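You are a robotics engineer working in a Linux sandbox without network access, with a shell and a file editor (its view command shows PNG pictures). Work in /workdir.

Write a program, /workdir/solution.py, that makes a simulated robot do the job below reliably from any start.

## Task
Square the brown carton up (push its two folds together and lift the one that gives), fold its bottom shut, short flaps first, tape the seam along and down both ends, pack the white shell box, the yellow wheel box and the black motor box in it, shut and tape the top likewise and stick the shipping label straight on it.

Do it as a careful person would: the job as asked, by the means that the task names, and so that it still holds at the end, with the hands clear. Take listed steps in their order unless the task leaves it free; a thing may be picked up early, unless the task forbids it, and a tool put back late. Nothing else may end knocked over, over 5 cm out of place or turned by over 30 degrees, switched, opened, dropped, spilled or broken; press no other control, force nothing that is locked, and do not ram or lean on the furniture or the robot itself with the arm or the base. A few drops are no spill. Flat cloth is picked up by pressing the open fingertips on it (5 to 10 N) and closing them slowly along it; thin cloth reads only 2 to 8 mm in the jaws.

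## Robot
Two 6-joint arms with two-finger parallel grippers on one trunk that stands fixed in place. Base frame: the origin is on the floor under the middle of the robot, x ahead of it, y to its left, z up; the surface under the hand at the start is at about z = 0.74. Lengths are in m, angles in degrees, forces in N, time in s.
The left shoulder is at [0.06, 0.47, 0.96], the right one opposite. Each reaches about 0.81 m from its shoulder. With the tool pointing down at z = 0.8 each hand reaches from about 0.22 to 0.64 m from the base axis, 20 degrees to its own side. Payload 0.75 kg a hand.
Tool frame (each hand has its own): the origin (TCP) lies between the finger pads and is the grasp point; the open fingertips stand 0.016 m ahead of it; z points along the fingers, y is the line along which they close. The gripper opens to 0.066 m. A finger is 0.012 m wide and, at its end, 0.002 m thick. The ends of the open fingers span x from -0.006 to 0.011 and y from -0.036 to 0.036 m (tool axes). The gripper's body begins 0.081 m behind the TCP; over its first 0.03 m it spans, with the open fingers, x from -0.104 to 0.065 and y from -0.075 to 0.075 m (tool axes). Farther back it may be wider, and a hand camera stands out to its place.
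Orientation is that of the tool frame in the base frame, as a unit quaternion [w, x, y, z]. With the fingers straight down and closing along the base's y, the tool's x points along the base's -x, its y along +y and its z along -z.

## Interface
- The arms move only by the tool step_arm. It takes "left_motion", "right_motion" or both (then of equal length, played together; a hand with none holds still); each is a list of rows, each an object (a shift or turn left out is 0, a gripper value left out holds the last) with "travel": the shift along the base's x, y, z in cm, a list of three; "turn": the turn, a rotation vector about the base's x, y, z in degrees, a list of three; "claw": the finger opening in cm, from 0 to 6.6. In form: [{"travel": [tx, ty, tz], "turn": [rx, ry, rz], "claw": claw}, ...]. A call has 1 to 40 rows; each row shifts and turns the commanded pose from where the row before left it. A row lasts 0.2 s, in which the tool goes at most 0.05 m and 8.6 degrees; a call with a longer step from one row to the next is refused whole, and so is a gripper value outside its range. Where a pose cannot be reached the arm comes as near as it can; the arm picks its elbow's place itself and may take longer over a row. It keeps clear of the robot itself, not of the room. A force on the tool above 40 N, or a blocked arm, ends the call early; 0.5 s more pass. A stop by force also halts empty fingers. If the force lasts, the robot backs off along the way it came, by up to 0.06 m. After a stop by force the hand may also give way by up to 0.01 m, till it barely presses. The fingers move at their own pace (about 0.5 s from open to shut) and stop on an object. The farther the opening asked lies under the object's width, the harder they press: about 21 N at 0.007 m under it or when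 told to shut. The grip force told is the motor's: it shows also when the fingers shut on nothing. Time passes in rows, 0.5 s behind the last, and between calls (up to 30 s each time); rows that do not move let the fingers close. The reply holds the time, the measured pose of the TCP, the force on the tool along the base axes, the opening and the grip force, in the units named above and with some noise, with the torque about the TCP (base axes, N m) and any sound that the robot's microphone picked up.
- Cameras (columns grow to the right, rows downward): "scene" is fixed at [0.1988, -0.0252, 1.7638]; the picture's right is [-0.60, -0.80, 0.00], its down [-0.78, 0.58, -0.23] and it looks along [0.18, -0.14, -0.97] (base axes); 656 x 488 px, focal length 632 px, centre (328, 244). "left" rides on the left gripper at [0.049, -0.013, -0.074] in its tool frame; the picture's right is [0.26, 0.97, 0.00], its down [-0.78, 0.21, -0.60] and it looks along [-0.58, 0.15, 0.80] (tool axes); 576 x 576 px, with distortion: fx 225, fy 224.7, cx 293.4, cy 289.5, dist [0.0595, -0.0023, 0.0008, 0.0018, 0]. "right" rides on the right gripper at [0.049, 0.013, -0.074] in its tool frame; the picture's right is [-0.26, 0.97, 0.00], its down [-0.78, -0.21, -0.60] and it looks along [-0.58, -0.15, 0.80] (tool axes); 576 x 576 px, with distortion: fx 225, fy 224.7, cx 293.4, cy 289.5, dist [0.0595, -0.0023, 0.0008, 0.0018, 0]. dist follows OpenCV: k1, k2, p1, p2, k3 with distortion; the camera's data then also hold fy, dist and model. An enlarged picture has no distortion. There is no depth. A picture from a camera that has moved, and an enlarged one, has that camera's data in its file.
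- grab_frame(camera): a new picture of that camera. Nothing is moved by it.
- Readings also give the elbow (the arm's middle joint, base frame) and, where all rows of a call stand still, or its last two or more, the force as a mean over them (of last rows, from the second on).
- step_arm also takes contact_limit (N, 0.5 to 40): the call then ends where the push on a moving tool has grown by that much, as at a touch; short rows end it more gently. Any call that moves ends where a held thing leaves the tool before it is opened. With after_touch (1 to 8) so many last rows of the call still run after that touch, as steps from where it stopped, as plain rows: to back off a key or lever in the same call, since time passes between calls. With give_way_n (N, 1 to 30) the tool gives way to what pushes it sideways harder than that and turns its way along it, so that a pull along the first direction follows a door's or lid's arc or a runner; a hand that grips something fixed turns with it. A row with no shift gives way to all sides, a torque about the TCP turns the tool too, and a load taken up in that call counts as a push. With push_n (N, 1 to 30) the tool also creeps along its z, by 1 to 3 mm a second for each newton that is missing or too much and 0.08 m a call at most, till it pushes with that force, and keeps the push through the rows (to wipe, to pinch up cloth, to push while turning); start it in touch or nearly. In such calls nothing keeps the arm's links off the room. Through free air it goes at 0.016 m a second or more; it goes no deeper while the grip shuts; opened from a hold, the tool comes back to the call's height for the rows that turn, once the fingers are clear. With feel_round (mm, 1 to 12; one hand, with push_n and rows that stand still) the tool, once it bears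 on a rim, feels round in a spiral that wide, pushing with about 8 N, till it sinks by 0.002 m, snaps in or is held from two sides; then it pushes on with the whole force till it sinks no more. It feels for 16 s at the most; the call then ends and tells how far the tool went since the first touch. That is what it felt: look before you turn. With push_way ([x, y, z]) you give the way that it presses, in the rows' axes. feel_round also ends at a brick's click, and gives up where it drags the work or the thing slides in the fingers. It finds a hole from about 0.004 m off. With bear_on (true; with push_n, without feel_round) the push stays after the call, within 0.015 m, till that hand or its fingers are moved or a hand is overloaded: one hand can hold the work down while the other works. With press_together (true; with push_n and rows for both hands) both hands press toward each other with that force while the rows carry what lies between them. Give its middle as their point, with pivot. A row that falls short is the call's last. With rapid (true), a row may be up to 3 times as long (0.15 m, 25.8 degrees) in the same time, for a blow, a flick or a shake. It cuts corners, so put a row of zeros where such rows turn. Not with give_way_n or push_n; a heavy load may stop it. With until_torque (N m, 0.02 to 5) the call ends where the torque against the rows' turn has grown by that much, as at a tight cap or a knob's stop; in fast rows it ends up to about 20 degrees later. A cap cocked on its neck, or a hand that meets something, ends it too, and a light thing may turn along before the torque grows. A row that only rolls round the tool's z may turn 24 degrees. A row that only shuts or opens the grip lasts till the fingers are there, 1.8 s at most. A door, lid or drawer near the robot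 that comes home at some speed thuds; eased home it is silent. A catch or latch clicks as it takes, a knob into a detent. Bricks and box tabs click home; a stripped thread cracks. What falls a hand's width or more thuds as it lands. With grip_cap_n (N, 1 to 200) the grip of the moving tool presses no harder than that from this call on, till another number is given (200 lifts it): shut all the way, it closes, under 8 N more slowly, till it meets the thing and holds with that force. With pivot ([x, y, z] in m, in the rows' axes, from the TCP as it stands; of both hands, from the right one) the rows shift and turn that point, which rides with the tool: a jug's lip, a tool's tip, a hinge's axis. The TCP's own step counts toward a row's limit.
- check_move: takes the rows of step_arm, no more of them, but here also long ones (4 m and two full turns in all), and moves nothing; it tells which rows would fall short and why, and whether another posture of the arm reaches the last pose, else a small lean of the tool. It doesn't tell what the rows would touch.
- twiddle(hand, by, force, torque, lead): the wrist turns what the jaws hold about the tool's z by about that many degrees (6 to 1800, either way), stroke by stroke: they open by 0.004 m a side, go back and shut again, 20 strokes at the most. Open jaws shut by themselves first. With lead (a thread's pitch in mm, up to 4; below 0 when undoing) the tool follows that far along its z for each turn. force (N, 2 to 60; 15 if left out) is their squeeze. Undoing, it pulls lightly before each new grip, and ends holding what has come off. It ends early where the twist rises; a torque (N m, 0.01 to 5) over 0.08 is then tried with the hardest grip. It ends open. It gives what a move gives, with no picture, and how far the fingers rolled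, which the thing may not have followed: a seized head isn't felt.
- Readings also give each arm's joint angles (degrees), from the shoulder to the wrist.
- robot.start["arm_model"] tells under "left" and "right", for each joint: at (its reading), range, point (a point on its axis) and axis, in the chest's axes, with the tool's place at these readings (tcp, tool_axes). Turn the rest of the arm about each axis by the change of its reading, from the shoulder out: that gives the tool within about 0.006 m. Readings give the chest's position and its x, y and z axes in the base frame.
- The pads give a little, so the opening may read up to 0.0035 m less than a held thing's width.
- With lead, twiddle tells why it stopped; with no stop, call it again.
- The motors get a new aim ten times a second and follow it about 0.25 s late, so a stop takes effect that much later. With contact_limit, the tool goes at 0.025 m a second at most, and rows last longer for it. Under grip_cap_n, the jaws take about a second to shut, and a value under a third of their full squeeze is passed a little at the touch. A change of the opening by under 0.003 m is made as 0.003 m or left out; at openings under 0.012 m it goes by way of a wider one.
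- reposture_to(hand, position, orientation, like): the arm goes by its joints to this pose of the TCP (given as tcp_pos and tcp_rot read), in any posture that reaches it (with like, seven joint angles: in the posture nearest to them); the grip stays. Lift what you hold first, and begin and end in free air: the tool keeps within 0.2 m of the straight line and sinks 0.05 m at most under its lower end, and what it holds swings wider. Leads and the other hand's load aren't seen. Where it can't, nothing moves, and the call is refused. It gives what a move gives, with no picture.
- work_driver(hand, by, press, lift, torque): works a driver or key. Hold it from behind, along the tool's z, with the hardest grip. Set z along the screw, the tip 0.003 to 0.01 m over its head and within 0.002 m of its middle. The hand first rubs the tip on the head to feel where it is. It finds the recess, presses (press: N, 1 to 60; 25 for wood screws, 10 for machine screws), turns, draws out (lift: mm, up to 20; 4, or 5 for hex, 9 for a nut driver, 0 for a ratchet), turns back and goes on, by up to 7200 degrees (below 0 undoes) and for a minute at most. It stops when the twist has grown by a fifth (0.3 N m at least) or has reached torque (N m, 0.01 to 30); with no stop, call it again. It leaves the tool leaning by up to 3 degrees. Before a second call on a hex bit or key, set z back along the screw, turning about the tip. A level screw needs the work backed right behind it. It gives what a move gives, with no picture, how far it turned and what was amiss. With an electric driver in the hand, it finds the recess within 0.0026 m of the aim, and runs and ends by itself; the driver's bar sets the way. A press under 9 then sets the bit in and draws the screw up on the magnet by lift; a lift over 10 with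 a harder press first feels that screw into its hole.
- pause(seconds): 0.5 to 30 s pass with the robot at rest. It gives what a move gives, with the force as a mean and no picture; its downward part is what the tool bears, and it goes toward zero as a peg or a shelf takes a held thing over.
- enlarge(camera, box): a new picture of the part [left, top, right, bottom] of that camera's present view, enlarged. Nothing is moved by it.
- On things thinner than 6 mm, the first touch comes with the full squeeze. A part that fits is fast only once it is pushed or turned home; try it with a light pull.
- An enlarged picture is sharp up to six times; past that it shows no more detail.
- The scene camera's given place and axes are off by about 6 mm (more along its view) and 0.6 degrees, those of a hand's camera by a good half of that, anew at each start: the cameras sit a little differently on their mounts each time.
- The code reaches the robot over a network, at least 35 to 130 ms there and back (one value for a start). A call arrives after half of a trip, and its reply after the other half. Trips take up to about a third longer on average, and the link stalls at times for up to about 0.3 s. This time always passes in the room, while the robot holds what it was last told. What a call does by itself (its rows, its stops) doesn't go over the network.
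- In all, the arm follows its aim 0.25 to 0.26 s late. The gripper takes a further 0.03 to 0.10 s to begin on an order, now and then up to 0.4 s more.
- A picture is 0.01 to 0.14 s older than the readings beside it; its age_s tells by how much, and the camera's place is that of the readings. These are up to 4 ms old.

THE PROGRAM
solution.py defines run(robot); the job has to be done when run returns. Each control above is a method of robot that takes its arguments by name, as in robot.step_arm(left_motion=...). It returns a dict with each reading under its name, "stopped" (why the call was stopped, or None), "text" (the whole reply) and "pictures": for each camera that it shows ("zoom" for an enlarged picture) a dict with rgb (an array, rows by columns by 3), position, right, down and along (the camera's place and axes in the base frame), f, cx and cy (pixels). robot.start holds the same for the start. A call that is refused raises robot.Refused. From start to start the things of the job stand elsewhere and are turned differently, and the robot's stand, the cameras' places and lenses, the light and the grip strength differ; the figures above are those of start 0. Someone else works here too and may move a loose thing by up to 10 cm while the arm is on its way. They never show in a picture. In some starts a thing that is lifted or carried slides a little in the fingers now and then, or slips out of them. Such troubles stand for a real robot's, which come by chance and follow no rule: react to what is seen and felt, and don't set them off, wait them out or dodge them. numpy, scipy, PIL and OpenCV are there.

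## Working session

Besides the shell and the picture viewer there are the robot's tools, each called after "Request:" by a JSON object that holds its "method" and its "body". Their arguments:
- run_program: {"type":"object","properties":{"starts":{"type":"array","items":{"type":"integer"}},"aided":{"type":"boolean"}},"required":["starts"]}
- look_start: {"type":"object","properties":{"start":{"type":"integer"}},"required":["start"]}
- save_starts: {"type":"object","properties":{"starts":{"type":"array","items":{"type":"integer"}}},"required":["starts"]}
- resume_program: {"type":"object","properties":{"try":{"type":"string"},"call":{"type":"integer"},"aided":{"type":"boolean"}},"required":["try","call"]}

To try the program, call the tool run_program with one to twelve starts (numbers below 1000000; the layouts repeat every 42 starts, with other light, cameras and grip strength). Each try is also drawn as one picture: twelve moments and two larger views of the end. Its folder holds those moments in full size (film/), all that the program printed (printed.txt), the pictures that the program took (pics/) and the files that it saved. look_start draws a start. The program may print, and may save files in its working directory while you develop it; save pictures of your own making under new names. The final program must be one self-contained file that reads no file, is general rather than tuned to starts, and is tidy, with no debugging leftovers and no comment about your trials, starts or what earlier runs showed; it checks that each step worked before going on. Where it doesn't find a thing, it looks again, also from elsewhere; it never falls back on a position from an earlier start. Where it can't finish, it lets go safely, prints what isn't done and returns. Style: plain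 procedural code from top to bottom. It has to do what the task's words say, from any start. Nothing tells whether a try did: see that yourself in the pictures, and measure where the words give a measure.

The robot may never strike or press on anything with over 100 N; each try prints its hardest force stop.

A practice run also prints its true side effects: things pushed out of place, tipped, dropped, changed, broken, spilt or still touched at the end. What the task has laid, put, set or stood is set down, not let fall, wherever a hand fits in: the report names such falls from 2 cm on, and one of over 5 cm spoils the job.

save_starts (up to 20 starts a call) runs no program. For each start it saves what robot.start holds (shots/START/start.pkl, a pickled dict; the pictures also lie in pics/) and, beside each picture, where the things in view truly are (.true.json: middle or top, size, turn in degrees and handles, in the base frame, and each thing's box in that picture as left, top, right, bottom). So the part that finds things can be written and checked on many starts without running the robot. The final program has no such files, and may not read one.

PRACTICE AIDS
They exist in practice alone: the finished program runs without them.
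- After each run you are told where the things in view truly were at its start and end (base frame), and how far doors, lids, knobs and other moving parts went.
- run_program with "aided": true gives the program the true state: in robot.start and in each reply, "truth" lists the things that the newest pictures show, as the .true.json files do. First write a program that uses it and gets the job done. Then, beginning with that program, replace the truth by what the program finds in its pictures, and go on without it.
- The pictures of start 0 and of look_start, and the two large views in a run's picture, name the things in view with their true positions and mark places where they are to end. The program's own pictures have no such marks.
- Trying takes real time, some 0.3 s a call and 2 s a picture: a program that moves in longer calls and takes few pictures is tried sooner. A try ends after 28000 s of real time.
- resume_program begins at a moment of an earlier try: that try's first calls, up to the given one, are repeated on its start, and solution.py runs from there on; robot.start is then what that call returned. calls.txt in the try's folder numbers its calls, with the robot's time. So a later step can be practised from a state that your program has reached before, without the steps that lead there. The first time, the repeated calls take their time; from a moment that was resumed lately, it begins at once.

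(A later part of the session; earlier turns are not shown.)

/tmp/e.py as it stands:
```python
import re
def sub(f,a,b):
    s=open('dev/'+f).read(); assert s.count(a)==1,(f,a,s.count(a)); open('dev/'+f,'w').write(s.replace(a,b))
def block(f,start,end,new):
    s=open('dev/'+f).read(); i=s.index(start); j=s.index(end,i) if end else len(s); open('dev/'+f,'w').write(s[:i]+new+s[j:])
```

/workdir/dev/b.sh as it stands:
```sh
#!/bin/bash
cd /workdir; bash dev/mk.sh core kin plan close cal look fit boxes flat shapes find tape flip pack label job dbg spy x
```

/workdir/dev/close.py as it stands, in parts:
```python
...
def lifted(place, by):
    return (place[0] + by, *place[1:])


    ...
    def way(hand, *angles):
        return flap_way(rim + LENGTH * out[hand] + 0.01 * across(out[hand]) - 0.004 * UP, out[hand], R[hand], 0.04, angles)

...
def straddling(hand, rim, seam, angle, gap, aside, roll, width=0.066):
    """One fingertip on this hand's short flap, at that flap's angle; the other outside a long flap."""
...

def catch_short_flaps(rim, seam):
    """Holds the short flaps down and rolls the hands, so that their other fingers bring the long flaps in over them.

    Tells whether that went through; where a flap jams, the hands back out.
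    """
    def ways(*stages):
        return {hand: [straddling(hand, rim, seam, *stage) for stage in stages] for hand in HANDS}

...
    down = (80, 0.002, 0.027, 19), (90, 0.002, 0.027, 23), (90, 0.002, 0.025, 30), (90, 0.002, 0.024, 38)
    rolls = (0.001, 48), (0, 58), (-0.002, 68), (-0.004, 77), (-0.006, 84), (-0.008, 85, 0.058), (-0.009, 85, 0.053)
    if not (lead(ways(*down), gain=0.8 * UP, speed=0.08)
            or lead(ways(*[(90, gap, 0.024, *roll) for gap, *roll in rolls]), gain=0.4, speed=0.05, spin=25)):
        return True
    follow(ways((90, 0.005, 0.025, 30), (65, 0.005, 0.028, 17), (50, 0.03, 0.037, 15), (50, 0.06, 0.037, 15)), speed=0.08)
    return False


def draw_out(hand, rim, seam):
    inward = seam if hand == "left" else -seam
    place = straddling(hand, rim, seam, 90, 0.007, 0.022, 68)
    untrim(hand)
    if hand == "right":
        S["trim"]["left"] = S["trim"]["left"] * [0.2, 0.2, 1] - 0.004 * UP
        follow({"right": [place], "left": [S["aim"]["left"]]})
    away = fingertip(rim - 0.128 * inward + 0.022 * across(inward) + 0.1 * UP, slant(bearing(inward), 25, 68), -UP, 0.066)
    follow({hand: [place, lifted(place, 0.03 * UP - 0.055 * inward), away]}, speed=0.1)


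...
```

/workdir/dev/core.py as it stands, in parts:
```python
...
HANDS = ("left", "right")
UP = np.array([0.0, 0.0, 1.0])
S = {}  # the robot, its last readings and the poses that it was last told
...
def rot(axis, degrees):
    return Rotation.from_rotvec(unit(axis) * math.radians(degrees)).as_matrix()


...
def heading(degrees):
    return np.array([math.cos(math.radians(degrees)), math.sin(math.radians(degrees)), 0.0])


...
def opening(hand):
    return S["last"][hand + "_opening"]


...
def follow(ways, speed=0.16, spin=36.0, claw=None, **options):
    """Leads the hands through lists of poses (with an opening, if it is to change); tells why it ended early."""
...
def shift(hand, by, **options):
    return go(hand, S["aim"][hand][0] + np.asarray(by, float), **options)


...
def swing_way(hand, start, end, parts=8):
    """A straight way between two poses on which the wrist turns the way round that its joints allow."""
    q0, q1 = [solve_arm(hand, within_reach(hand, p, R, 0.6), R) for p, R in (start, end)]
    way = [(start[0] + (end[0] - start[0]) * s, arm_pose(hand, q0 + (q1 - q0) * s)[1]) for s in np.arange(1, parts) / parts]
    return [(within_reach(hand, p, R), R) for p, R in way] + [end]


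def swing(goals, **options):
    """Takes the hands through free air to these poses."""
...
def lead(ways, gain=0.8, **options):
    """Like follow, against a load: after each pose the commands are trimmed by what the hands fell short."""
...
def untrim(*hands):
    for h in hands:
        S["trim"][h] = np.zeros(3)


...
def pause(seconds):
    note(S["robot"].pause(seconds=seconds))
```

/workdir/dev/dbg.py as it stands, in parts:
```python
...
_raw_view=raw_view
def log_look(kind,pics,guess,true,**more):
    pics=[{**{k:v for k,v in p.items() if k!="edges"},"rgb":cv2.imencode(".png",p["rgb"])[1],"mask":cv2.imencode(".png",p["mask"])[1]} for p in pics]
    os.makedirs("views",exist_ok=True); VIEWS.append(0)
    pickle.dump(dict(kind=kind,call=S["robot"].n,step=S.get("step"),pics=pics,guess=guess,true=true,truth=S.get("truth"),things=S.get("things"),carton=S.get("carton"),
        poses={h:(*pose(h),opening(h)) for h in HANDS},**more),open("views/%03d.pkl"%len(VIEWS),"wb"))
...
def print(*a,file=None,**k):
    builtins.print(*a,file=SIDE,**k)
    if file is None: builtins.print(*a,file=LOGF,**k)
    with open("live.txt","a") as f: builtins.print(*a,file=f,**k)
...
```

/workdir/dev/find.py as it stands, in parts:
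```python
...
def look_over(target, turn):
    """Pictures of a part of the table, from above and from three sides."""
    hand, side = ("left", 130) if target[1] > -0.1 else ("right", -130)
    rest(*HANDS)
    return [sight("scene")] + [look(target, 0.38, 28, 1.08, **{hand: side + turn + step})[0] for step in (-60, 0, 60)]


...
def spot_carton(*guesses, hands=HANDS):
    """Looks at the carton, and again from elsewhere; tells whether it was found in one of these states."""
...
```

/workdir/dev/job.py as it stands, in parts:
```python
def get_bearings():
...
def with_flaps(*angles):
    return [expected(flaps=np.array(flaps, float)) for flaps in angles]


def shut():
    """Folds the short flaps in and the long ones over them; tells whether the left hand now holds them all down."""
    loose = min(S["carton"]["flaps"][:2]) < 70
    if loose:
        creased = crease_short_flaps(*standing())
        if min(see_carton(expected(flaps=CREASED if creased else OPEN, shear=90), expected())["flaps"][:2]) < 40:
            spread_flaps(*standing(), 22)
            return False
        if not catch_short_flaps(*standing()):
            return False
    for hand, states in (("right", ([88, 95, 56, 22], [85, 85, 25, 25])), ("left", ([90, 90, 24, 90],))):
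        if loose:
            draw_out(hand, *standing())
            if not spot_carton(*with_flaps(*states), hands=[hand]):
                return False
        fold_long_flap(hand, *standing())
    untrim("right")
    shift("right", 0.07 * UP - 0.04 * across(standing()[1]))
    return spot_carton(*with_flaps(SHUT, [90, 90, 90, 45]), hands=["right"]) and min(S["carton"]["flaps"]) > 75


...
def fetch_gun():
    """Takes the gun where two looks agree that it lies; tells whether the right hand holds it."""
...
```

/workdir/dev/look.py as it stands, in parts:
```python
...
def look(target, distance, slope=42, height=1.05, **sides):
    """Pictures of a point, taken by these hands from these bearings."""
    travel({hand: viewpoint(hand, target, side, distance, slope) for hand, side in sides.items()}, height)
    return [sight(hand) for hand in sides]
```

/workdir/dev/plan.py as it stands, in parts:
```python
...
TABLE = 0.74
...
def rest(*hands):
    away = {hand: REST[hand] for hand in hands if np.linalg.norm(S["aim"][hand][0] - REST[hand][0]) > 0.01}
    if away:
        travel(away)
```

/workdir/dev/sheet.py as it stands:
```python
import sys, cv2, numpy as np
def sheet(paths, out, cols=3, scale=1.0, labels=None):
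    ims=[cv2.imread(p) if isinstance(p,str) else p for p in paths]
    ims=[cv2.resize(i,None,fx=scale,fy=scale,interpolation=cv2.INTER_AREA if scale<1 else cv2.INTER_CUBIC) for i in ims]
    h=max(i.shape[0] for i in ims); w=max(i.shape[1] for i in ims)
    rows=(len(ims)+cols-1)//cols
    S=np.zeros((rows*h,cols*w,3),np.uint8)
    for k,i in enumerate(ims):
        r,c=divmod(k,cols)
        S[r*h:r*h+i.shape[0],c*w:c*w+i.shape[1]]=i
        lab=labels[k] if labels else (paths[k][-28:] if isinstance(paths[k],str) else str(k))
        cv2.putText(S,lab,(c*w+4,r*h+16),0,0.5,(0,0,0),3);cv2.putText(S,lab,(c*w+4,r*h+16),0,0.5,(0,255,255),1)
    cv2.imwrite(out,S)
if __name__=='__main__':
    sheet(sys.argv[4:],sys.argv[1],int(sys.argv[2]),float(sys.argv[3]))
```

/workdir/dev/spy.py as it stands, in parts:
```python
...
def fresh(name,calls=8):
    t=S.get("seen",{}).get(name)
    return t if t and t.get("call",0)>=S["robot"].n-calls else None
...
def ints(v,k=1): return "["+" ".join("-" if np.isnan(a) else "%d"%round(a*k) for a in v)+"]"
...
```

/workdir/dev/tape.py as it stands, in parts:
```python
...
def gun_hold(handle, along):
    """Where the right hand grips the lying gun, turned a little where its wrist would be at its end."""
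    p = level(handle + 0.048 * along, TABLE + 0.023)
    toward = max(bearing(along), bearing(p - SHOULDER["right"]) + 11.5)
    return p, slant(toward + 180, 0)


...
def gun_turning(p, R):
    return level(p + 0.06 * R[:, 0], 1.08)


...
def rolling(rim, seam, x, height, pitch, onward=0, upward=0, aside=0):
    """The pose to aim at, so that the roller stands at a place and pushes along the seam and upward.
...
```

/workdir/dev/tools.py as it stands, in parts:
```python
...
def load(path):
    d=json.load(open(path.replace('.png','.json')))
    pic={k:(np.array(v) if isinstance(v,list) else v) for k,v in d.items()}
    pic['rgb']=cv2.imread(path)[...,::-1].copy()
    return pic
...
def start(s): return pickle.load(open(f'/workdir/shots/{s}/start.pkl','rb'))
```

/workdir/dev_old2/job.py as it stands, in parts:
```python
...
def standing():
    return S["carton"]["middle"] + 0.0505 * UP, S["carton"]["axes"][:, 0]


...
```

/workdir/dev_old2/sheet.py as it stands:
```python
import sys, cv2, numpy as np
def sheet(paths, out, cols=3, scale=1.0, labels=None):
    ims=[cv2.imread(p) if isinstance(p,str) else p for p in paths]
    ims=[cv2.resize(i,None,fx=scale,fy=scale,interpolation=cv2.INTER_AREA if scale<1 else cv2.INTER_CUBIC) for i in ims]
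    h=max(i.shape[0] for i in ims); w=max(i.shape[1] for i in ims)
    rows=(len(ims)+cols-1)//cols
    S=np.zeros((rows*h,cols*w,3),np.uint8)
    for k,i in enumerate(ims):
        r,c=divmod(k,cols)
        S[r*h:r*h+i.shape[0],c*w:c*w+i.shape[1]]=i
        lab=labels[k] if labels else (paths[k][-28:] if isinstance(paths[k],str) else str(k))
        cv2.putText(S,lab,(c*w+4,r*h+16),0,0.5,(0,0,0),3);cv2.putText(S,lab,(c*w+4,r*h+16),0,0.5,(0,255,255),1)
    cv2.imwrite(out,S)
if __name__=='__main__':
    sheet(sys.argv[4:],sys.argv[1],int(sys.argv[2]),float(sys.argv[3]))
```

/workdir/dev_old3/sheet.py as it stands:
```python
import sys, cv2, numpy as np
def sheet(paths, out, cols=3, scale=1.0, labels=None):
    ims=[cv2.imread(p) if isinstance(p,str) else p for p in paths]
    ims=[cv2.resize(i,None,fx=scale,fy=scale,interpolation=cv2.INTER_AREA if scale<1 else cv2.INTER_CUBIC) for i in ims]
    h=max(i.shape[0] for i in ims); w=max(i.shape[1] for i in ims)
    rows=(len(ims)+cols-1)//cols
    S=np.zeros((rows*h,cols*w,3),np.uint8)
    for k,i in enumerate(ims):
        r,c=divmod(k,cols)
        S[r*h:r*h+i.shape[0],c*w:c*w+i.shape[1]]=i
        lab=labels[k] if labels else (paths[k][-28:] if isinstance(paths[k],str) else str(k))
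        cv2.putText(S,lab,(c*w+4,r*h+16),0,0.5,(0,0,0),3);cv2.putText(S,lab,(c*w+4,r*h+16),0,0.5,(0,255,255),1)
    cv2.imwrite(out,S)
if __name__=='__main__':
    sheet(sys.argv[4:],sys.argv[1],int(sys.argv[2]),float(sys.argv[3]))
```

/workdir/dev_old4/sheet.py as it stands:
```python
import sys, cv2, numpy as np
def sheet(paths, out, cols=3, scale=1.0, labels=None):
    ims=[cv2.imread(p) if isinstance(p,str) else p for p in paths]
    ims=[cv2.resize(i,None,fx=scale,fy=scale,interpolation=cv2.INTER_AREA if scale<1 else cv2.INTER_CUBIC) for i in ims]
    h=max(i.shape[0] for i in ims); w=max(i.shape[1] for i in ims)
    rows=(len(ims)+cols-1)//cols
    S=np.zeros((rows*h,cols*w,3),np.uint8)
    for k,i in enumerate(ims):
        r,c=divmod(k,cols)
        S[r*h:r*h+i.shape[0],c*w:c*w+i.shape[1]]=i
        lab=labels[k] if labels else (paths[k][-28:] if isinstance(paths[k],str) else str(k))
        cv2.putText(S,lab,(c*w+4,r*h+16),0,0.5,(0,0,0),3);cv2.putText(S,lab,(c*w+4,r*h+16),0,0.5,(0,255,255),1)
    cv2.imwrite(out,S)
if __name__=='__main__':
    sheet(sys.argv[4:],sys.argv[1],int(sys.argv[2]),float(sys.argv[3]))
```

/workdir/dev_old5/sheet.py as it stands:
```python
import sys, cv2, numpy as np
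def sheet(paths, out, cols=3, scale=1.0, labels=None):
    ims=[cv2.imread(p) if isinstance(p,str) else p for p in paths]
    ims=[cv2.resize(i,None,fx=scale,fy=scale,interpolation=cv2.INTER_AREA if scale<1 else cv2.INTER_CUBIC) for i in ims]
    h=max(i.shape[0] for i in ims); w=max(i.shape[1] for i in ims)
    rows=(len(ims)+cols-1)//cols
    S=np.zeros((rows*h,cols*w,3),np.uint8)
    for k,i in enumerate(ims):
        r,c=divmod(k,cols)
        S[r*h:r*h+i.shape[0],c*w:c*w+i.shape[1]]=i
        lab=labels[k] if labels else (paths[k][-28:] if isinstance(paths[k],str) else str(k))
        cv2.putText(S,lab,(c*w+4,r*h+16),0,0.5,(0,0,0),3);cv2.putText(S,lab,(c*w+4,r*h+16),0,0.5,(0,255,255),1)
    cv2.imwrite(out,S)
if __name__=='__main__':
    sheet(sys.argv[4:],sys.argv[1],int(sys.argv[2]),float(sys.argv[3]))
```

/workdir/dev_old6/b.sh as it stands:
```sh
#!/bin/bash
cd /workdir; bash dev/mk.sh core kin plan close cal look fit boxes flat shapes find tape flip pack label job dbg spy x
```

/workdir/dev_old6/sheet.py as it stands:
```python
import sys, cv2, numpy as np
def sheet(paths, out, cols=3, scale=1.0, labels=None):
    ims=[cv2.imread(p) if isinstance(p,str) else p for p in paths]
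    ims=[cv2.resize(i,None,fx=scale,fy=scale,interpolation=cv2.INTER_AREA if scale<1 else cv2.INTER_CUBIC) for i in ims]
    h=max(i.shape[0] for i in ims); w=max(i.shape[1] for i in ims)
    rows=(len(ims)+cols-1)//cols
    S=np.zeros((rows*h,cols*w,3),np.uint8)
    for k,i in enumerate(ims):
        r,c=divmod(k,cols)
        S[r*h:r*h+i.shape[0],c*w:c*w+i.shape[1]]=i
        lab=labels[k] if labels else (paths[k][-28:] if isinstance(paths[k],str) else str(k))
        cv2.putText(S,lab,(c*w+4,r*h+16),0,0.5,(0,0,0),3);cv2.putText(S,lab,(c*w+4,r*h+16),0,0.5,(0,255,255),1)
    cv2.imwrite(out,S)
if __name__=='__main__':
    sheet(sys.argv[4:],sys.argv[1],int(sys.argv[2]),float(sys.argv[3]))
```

View /workdir/runs/129_start19/film.png

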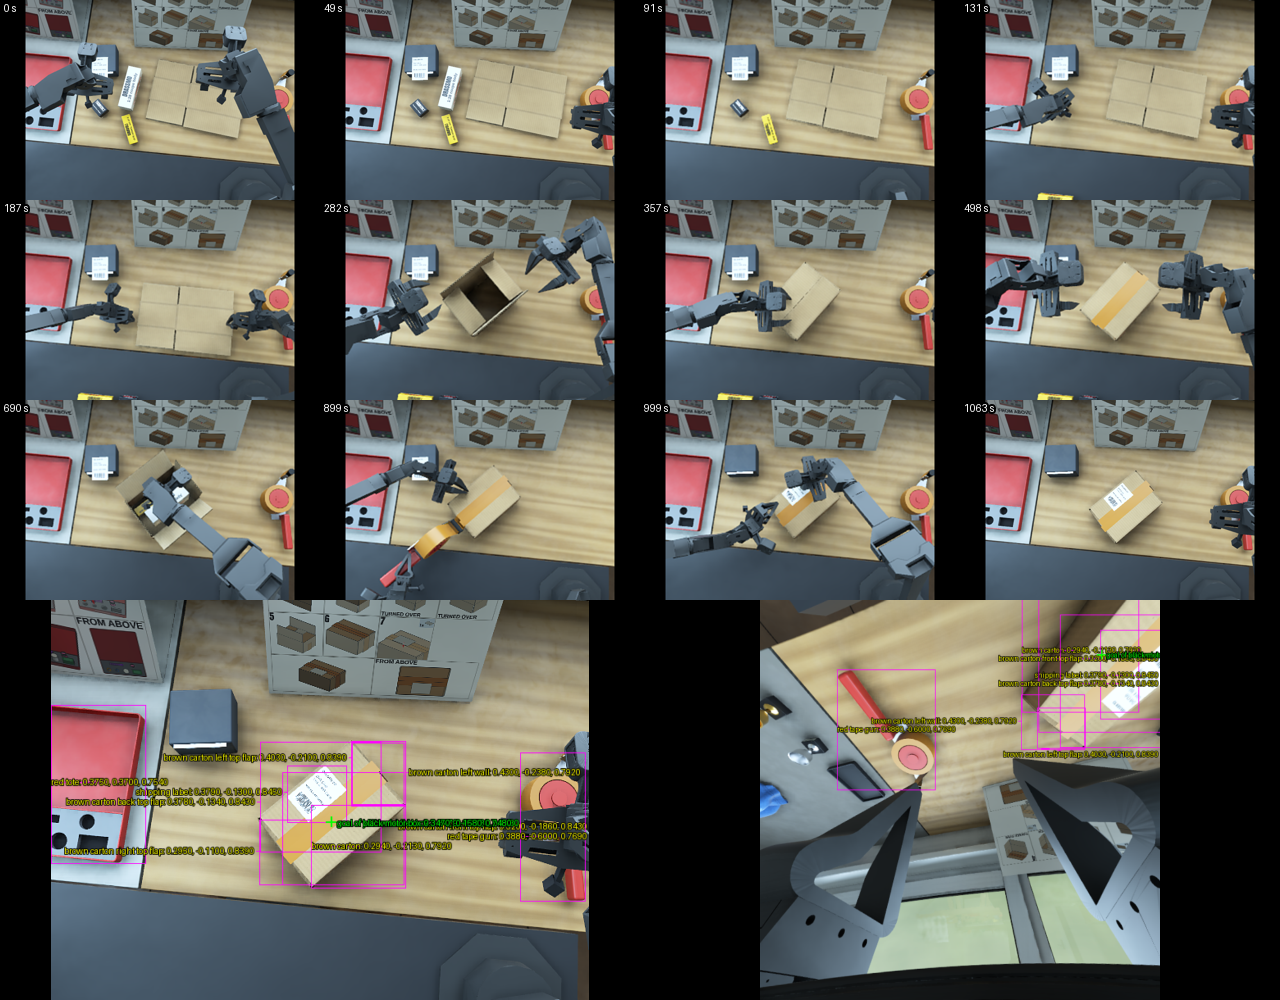

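```bash
cd /workdir; for x in 121_start0:180 121_start0:559 121_start0:868 121_start16:193 122_start0:880 122_start16:720; do r=${x%:*}; n=${x#*:}; echo "== $x $(sed -n "/^--- $n /,/^--- /p" runs/$r/texts.txt | grep -E "^right_tcp_pos" | head -1)"; grep -B2 -A3 "!! call $n " runs/$r/log.txt | grep -v "!! call $n " | cut -c1-100; done; cat dev/x_tape.py | head -20; sed -n 120,194p dev/dbg.py
```

```text
== 121_start0:180 right_tcp_pos: [0.4057, -0.2298, 0.9462]
   std [373 -149 866] -45.0 th89 [55 58 -2 -7] q[37] err [5 4 -1] 0.7 0 [-2 0 -1 1]
## MARK creased call 168 t=324.9
   std [372 -148 864] -40.7 th91 [86 89 56 27] q[41 41] err [7 5 -2] 0.5 -0 [-1 -13 1 0]
   std [375 -142 864] -39.0 th90 [90 90 30 91] q[43 43] err [6 4 -2] 0.7 0 [0 0 -1 1]
   std [374 -145 865] -38.9 th90 [88 12 89 87] q[46] err [7 5 -1] 0.7 0 [-2 -78 1 -3]
== 121_start0:559 right_tcp_pos: [0.373, -0.5659, 0.828]
## MARK shut call 550 t=931.3
   gun [322 -575 768] 10 q0.62 err [12 6 -1] 0.6 moved [0 0 1]
   gun [323 -575 767] 10 q0.62 err [11 5 -2] 1.0 moved [1 1 0]
## MARK gun call 575 t=990.5
50 -78
== 121_start0:868 right_tcp_pos: [0.4657, -0.5577, 0.997]
## MARK down call 855 t=1374.7
   whole False
  !! call 870 stopped in row 24 (right hand): the force on the tool passed its limit at 46 N (the re
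   gun [373 -549 767] 10 q0.59 err [11 6 -2] 1.6 moved [38 24 0]
   std [320 -81 865] -36.1 th90 [87 94 90 89] q[36] err [6 4 -1] 0.6 0 [-2 4 2 0]
== 121_start16:193 right_tcp_pos: [0.4074, -0.2194, 0.9574]
   std [365 -146 863] -45.0 th89 [57 56 -1 -7] q[34] err [3 -4 -4] -0.3 -0 [0 0 -2 1]
## MARK creased call 181 t=355.3
   std [369 -151 871] -41.3 th91 [86 93 60 31] q[35 35] err [5 -3 2] -0.3 -1 [-1 -8 2 4]
   std [358 -125 863] -33.9 th92 [88 87 30 83] q[43 43] err [4 -1 -3] -0.2 -0 [-1 -2 -1 -3]
   std [359 -132 863] -33.5 th91 [90 92 89 88] q[40] err [5 -2 -2] -0.4 -0 [0 2 1 -3]
== 122_start0:880 right_tcp_pos: [0.3929, -0.5582, 0.8808]
## MARK shut call 871 t=1386.4
   gun [316 -570 768] 8 q0.62 err [11 6 -1] 0.4 moved [0 0 0]
   gun [321 -596 767] 4 q0.48 err [-4 42 -2] -16.7 moved [5 -25 0]
  !! call 890 stopped in row 4 (right hand): the force on the tool passed its limit at 49 N (the rea
   gun [338 -593 767] 2 q0.50 err [4 30 -2] -10.2 moved [17 2 0]
== 122_start16:720 right_tcp_pos: [0.4541, -0.6146, 1.0826]
  !! call 715 heard: snap
   whole False
  !! call 724 stopped in row 17 (right hand): the force on the tool passed its limit at 43 N (the re
   gun [303 -756 764] 38 q0.52 err [39 -57 -5] 28.5 moved [-48 -120 0]
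   std [371 -156 789] -41.2 th92 [90 90 91 90] q[36 23 23] err [3 -3 -3] -0.1 -0 [0 0 2 0]
RESUME=192
def body():
    picture("scene")
    m,X,Y,th=tube(); rim=m+0.917*UP; brg=bearing(X)
    def roller():
        p,R=pose("right"); return p+R@S["gun"][0]
    def plumb():
        p,R=pose("right"); r,G,com=S["gun"]
        lean=math.degrees(math.asin((R@G[:,0])@Y)); Q=rot(G[:,1],lean)
        if abs((R@Q@G[:,0])@Y)>abs((R@G[:,0])@Y): Q=Q.T
        if (Q@G)[2,0]<math.sin(math.radians(46.1)): S["gun"]=(Q@r,Q@G,Q@com)
    def roll(x,h,phi,a,F,tag="",quiet=False,fix=(),y=0.0,top=False):
        P=gunpose(rim,X,x,h,phi,(-F*sd(a),-F*cd(a)),y=y)
        go("right",*P,speed=0.06)
        for i in range(2):
            e=roller()-(rim+x*X+h*UP+y*Y); e=sum((d*(d@e) for d in fix),np.zeros(3))
            if np.linalg.norm(e)<0.004: break
            S["trim"]["right"]=S["trim"]["right"]-0.8*e; go("right",*P,speed=0.06)
        if top:
            plumb(); S["trim"]["right"]=S["trim"]["right"]-0.7*Y*((roller()-rim)@Y-y)
                    best = (d, n, keep, f)
        if best and best[0] < 1.0:
            old = pickle.loads(best[2])
            if "told" not in old:
                old["told"] = old.pop("aim")
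            S.update(old)
            for t in S.get("things",{}).values():
                if "axes" not in t: t["axes"]=rot(UP,t["yaw"])
            if "errors" not in old:
                S["errors"]=pickle.load(open("/workdir/dev/out/cal31.pkl","rb"))[1]
                for h in HANDS:
                    q=solve_arm(h,*S["aim"][h],flipped(h)); S["aim"][h]=arm_pose(h,q+S["errors"][h][6:])
                    if S["bent"][h] is not None: S["bent"][h]=S["bent"][h]+S["errors"][h][6:]
            r.n = globals().get("RESUME", best[1])
            print("restored", best[3][14:17], "call", best[1])
        else:
            print("no saved aim")
    try:
        body()
        raw_view("scene")
    except Exception:
        import traceback; print(traceback.format_exc())
    finally:
        r.snap()
        pickle.dump(LOG, open("aims.pkl", "wb"))
        print("## END call", r.n, "rss", resource.getrusage(0).ru_maxrss // 1024)
        open("log.txt","w").write(LOGF.getvalue()); open("side.txt","w").write(SIDE.getvalue())
        builtins.print("\n".join(LOGF.getvalue().splitlines()[-globals().get("TAIL",3):]))


def tube():
    """Standing carton from the truth: middle of the footprint, long-wall direction a, b, wall angle."""
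    c = T("brown carton")
    a = rot(UP, c["yaw"])[:, 0]
    b = np.cross(UP, a)
    th = 90.0
    for t in S["truth"]:
        if t["name"].endswith(" wall") and "now" in t:
            th = 180 - t["now"] if "back" in t["name"] else t["now"]
    m = np.array(c["centre"]) + 0.0018 * b + 0.075 * (a * cd(th) + b * sd(th))
    m[2] = 0.0
    return m, a, b, th


def st(t,hands=HANDS):
    print("%-9s"%t," ".join("%s e=%s F=%s"%(h[0],(miss(h)*1000).round().astype(int),force(h).round().astype(int)) for h in hands),end="")
    c=T("brown carton")
    if c is None: print(); return
    out=["c=%.3f,%.3f,%.3f y=%.0f t=%.0f"%(*c["centre"],c["yaw"],c["tilt"])]
    for n in FLAPS_SHOWN:
        f=T("brown carton "+n)
        if f and "now" in f and any(t["name"]==f["name"] for t in S["truth"]): out.append("%s=%.0f"%("".join(w[0] for w in n.split()[:2]),f["now"]))
    print(" |"," ".join(out))
FLAPS_SHOWN=["left wall","left bottom flap","right bottom flap","front bottom flap","back bottom flap"]

def see(name):
    for cam in ("scene","right","left",None):
        if any(t["name"]==name for t in S.get("truth",[])): return True
        if cam: raw_view(cam)
    return False

VIEWS=[]
_raw_view=raw_view
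def log_look(kind,pics,guess,true,**more):
    pics=[{**{k:v for k,v in p.items() if k!="edges"},"rgb":cv2.imencode(".png",p["rgb"])[1],"mask":cv2.imencode(".png",p["mask"])[1]} for p in pics]
    os.makedirs("views",exist_ok=True); VIEWS.append(0)
    pickle.dump(dict(kind=kind,call=S["robot"].n,step=S.get("step"),pics=pics,guess=guess,true=true,truth=S.get("truth"),things=S.get("things"),carton=S.get("carton"),
        poses={h:(*pose(h),opening(h)) for h in HANDS},**more),open("views/%03d.pkl"%len(VIEWS),"wb"))
import builtins,io
SIDE=io.StringIO()
def print(*a,file=None,**k):
    builtins.print(*a,file=SIDE,**k)
    if file is None: builtins.print(*a,file=LOGF,**k)
    with open("live.txt","a") as f: builtins.print(*a,file=f,**k)
LOGF=io.StringIO()
```

```bash
cd /workdir; grep -o "{'name': 'red tape gun[^}]*}" runs/128_start1/texts.txt | sed "s/'box.*//" | uniq | tail -2;  grep -o "{'name': 'red tape gun[^}]*}" runs/128_start1/texts.txt | sed "s/'box.*//" | head -1; ls runs/128_start1/views | tail -2; python3 - <<'E'
import pickle,glob
for f in sorted(glob.glob('/workdir/runs/128_start1/views/*.pkl'))[::-1]:
    v=pickle.load(open(f,'rb'))
    t=[t for t in (v.get('truth') or []) if 'gun' in t['name']]
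    if t: print(f[-8:],v['kind'],t[0]); break
E
python3 dev/sheet.py dev/out/a.png 3 0.75 $(ls runs/128_start1/pics/*right.png | awk -F/ '{split($4,a,"_"); if (a[1]>570) print}' | head -6)
```

```text
057.pkl
058.pkl
/055.pkl held {'name': 'red tape gun', 'centre': [0.419, -0.538, 1.051], 'size': [0.307, 0.125, 0.058], 'yaw': -172.0, 'tilt': 46, 'foot_top_z': [0.92, 1.182], 'handles': [[0.481, -0.511, 1.118]]}
```

View /workdir/dev/out/a.png

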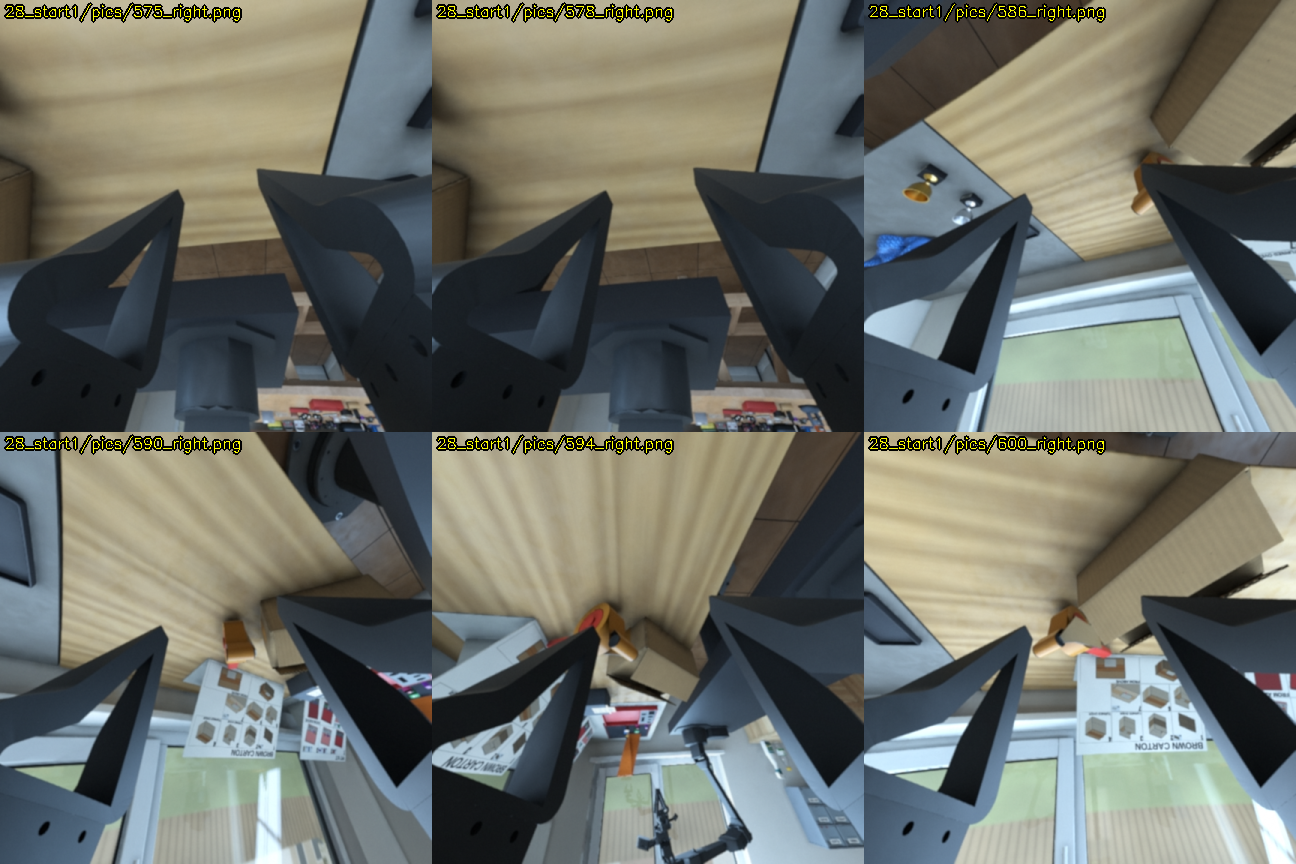

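```bash
cd /workdir; cat > /tmp/p2.py <<'E'
exec(open('/tmp/e.py').read())
block('close.py','def catch_short_flaps','def draw_out','''def back_out(rim, seam, *hands):
    """Unrolls the hands that straddle the long flaps, which frees their fingers, and lifts them."""
    stages = (90, 0.005, 0.025, 30), (65, 0.005, 0.028, 17), (50, 0.03, 0.037, 15), (50, 0.06, 0.037, 15)
    untrim(*hands)
    follow({hand: [straddling(hand, rim, seam, *stage) for stage in stages] for hand in hands}, speed=0.08)


def catch_short_flaps(rim, seam):
    """Holds the short flaps down and rolls the hands, so that their other fingers bring the long flaps in over them.

    Tells whether that went through; where a flap jams, the hands back out.
    """
    def ways(*stages):
        return {hand: [straddling(hand, rim, seam, *stage) for stage in stages] for hand in HANDS}

    swing({hand: lifted(way[0], 0.03 * UP) for hand, way in ways((50, 0.06, 0.044, 15)).items()})
    follow(ways((50, 0.03, 0.043, 15), (50, 0.008, 0.028, 15), (65, 0, 0.027, 17)), speed=0.1)
    down = (80, 0.002, 0.027, 19), (90, 0.002, 0.027, 23), (90, 0.002, 0.025, 30), (90, 0.002, 0.024, 38)
    rolls = (0.001, 48), (0, 58), (-0.002, 68), (-0.004, 77), (-0.006, 84), (-0.008, 85, 0.058), (-0.009, 85, 0.053)
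    jammed = (lead(ways(*down), gain=0.8 * UP, speed=0.08)
              or lead(ways(*[(90, gap, 0.024, *roll) for gap, *roll in rolls]), gain=0.4, speed=0.05, spin=25))
    if jammed:
        back_out(rim, seam, *HANDS)
    return not jammed


''')
sub('job.py','''            if not spot_carton(*with_flaps(*states), hands=[hand]):
                return False
''','''            if not spot_carton(*with_flaps(*states), hands=[hand]):
                if hand == "right":
                    back_out(*standing(), "left")
                return False
''')
E
python3 /tmp/p2.py; cat > dev/x.py <<'E'
TAIL=3; LIMIT=1400
def gun_truth():
    for cam in ("scene","right"):
        _raw_view(cam); t=fresh("red tape gun",1)
        if t: return t
def drop(kind,share,rimz):
    rim,seam=np.array([0.375,-0.15,rimz]),heading(-42); p,R=gun_hold(*S["home"]); S["snug"]=opening("right")
    if kind=="turn": way=swing_way("right",S["aim"]["right"],(gun_turning(p,R),R),16)
    if kind=="far": way=swing_way("right",S["aim"]["right"],rolling(rim,seam,0.17,0.0,20,aside=-0.05),16)
    if kind=="back":
        swing({"right":rolling(rim,seam,-0.1,0.1,0,aside=-0.12)}); way=swing_way("right",S["aim"]["right"],(gun_turning(p,R),rot(UP,180)@R),16)
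    k=int(share*15); way=way[:k]+[(*way[k],0.05)]+way[k+1:k+2]
    follow({"right":way}); pause(2); shift("right",0.03*UP)
def body():
    get_bearings(); key=int(abs(S["robot"].start["left_tcp_pos"][0])*1e4+abs(S["things"]["white"]["centre"][1])*1e3)
    case=CASES[min(CASES,key=lambda c:np.linalg.norm(np.array(c)-fresh("white shell box",60)["centre"][:2]))]
    assert fetch_gun(); drop(*case)
    rest(*HANDS); t=gun_truth(); print(case,"home",ints(S["home"][0],1e3))
    pics=look_over(np.array([0.42,-0.35,TABLE]),0); t=t or fresh("red tape gun",20); log_look("fallen",pics,None,t)
    print({k:t[k] for k in("centre","yaw","tilt","foot_top_z","handles")})
    if t:
        c=np.array(t["centre"]); log_look("close",[look(c,0.25,25,1.08,right=s)[0] for s in(-170,-110)],None,t)
CASES={(0.392,0.086):("turn",0.25,0),(0.386,0.126):("turn",0.55,0),(0.395,0.139):("far",0.2,0.917),(0.375,0.16):("far",0.4,0.841),(0.384,0.059):("far",0.6,0.917),
(0.342,0.071):("far",0.8,0.841),(0.438,-0.007):("far",0.95,0.917),(0.429,0.095):("back",0.25,0.841),(0.466,-0.002):("back",0.5,0.917),(0.414,-0.018):("back",0.75,0.841)}
E
bash dev/b.sh
```

```text
(no output)
```

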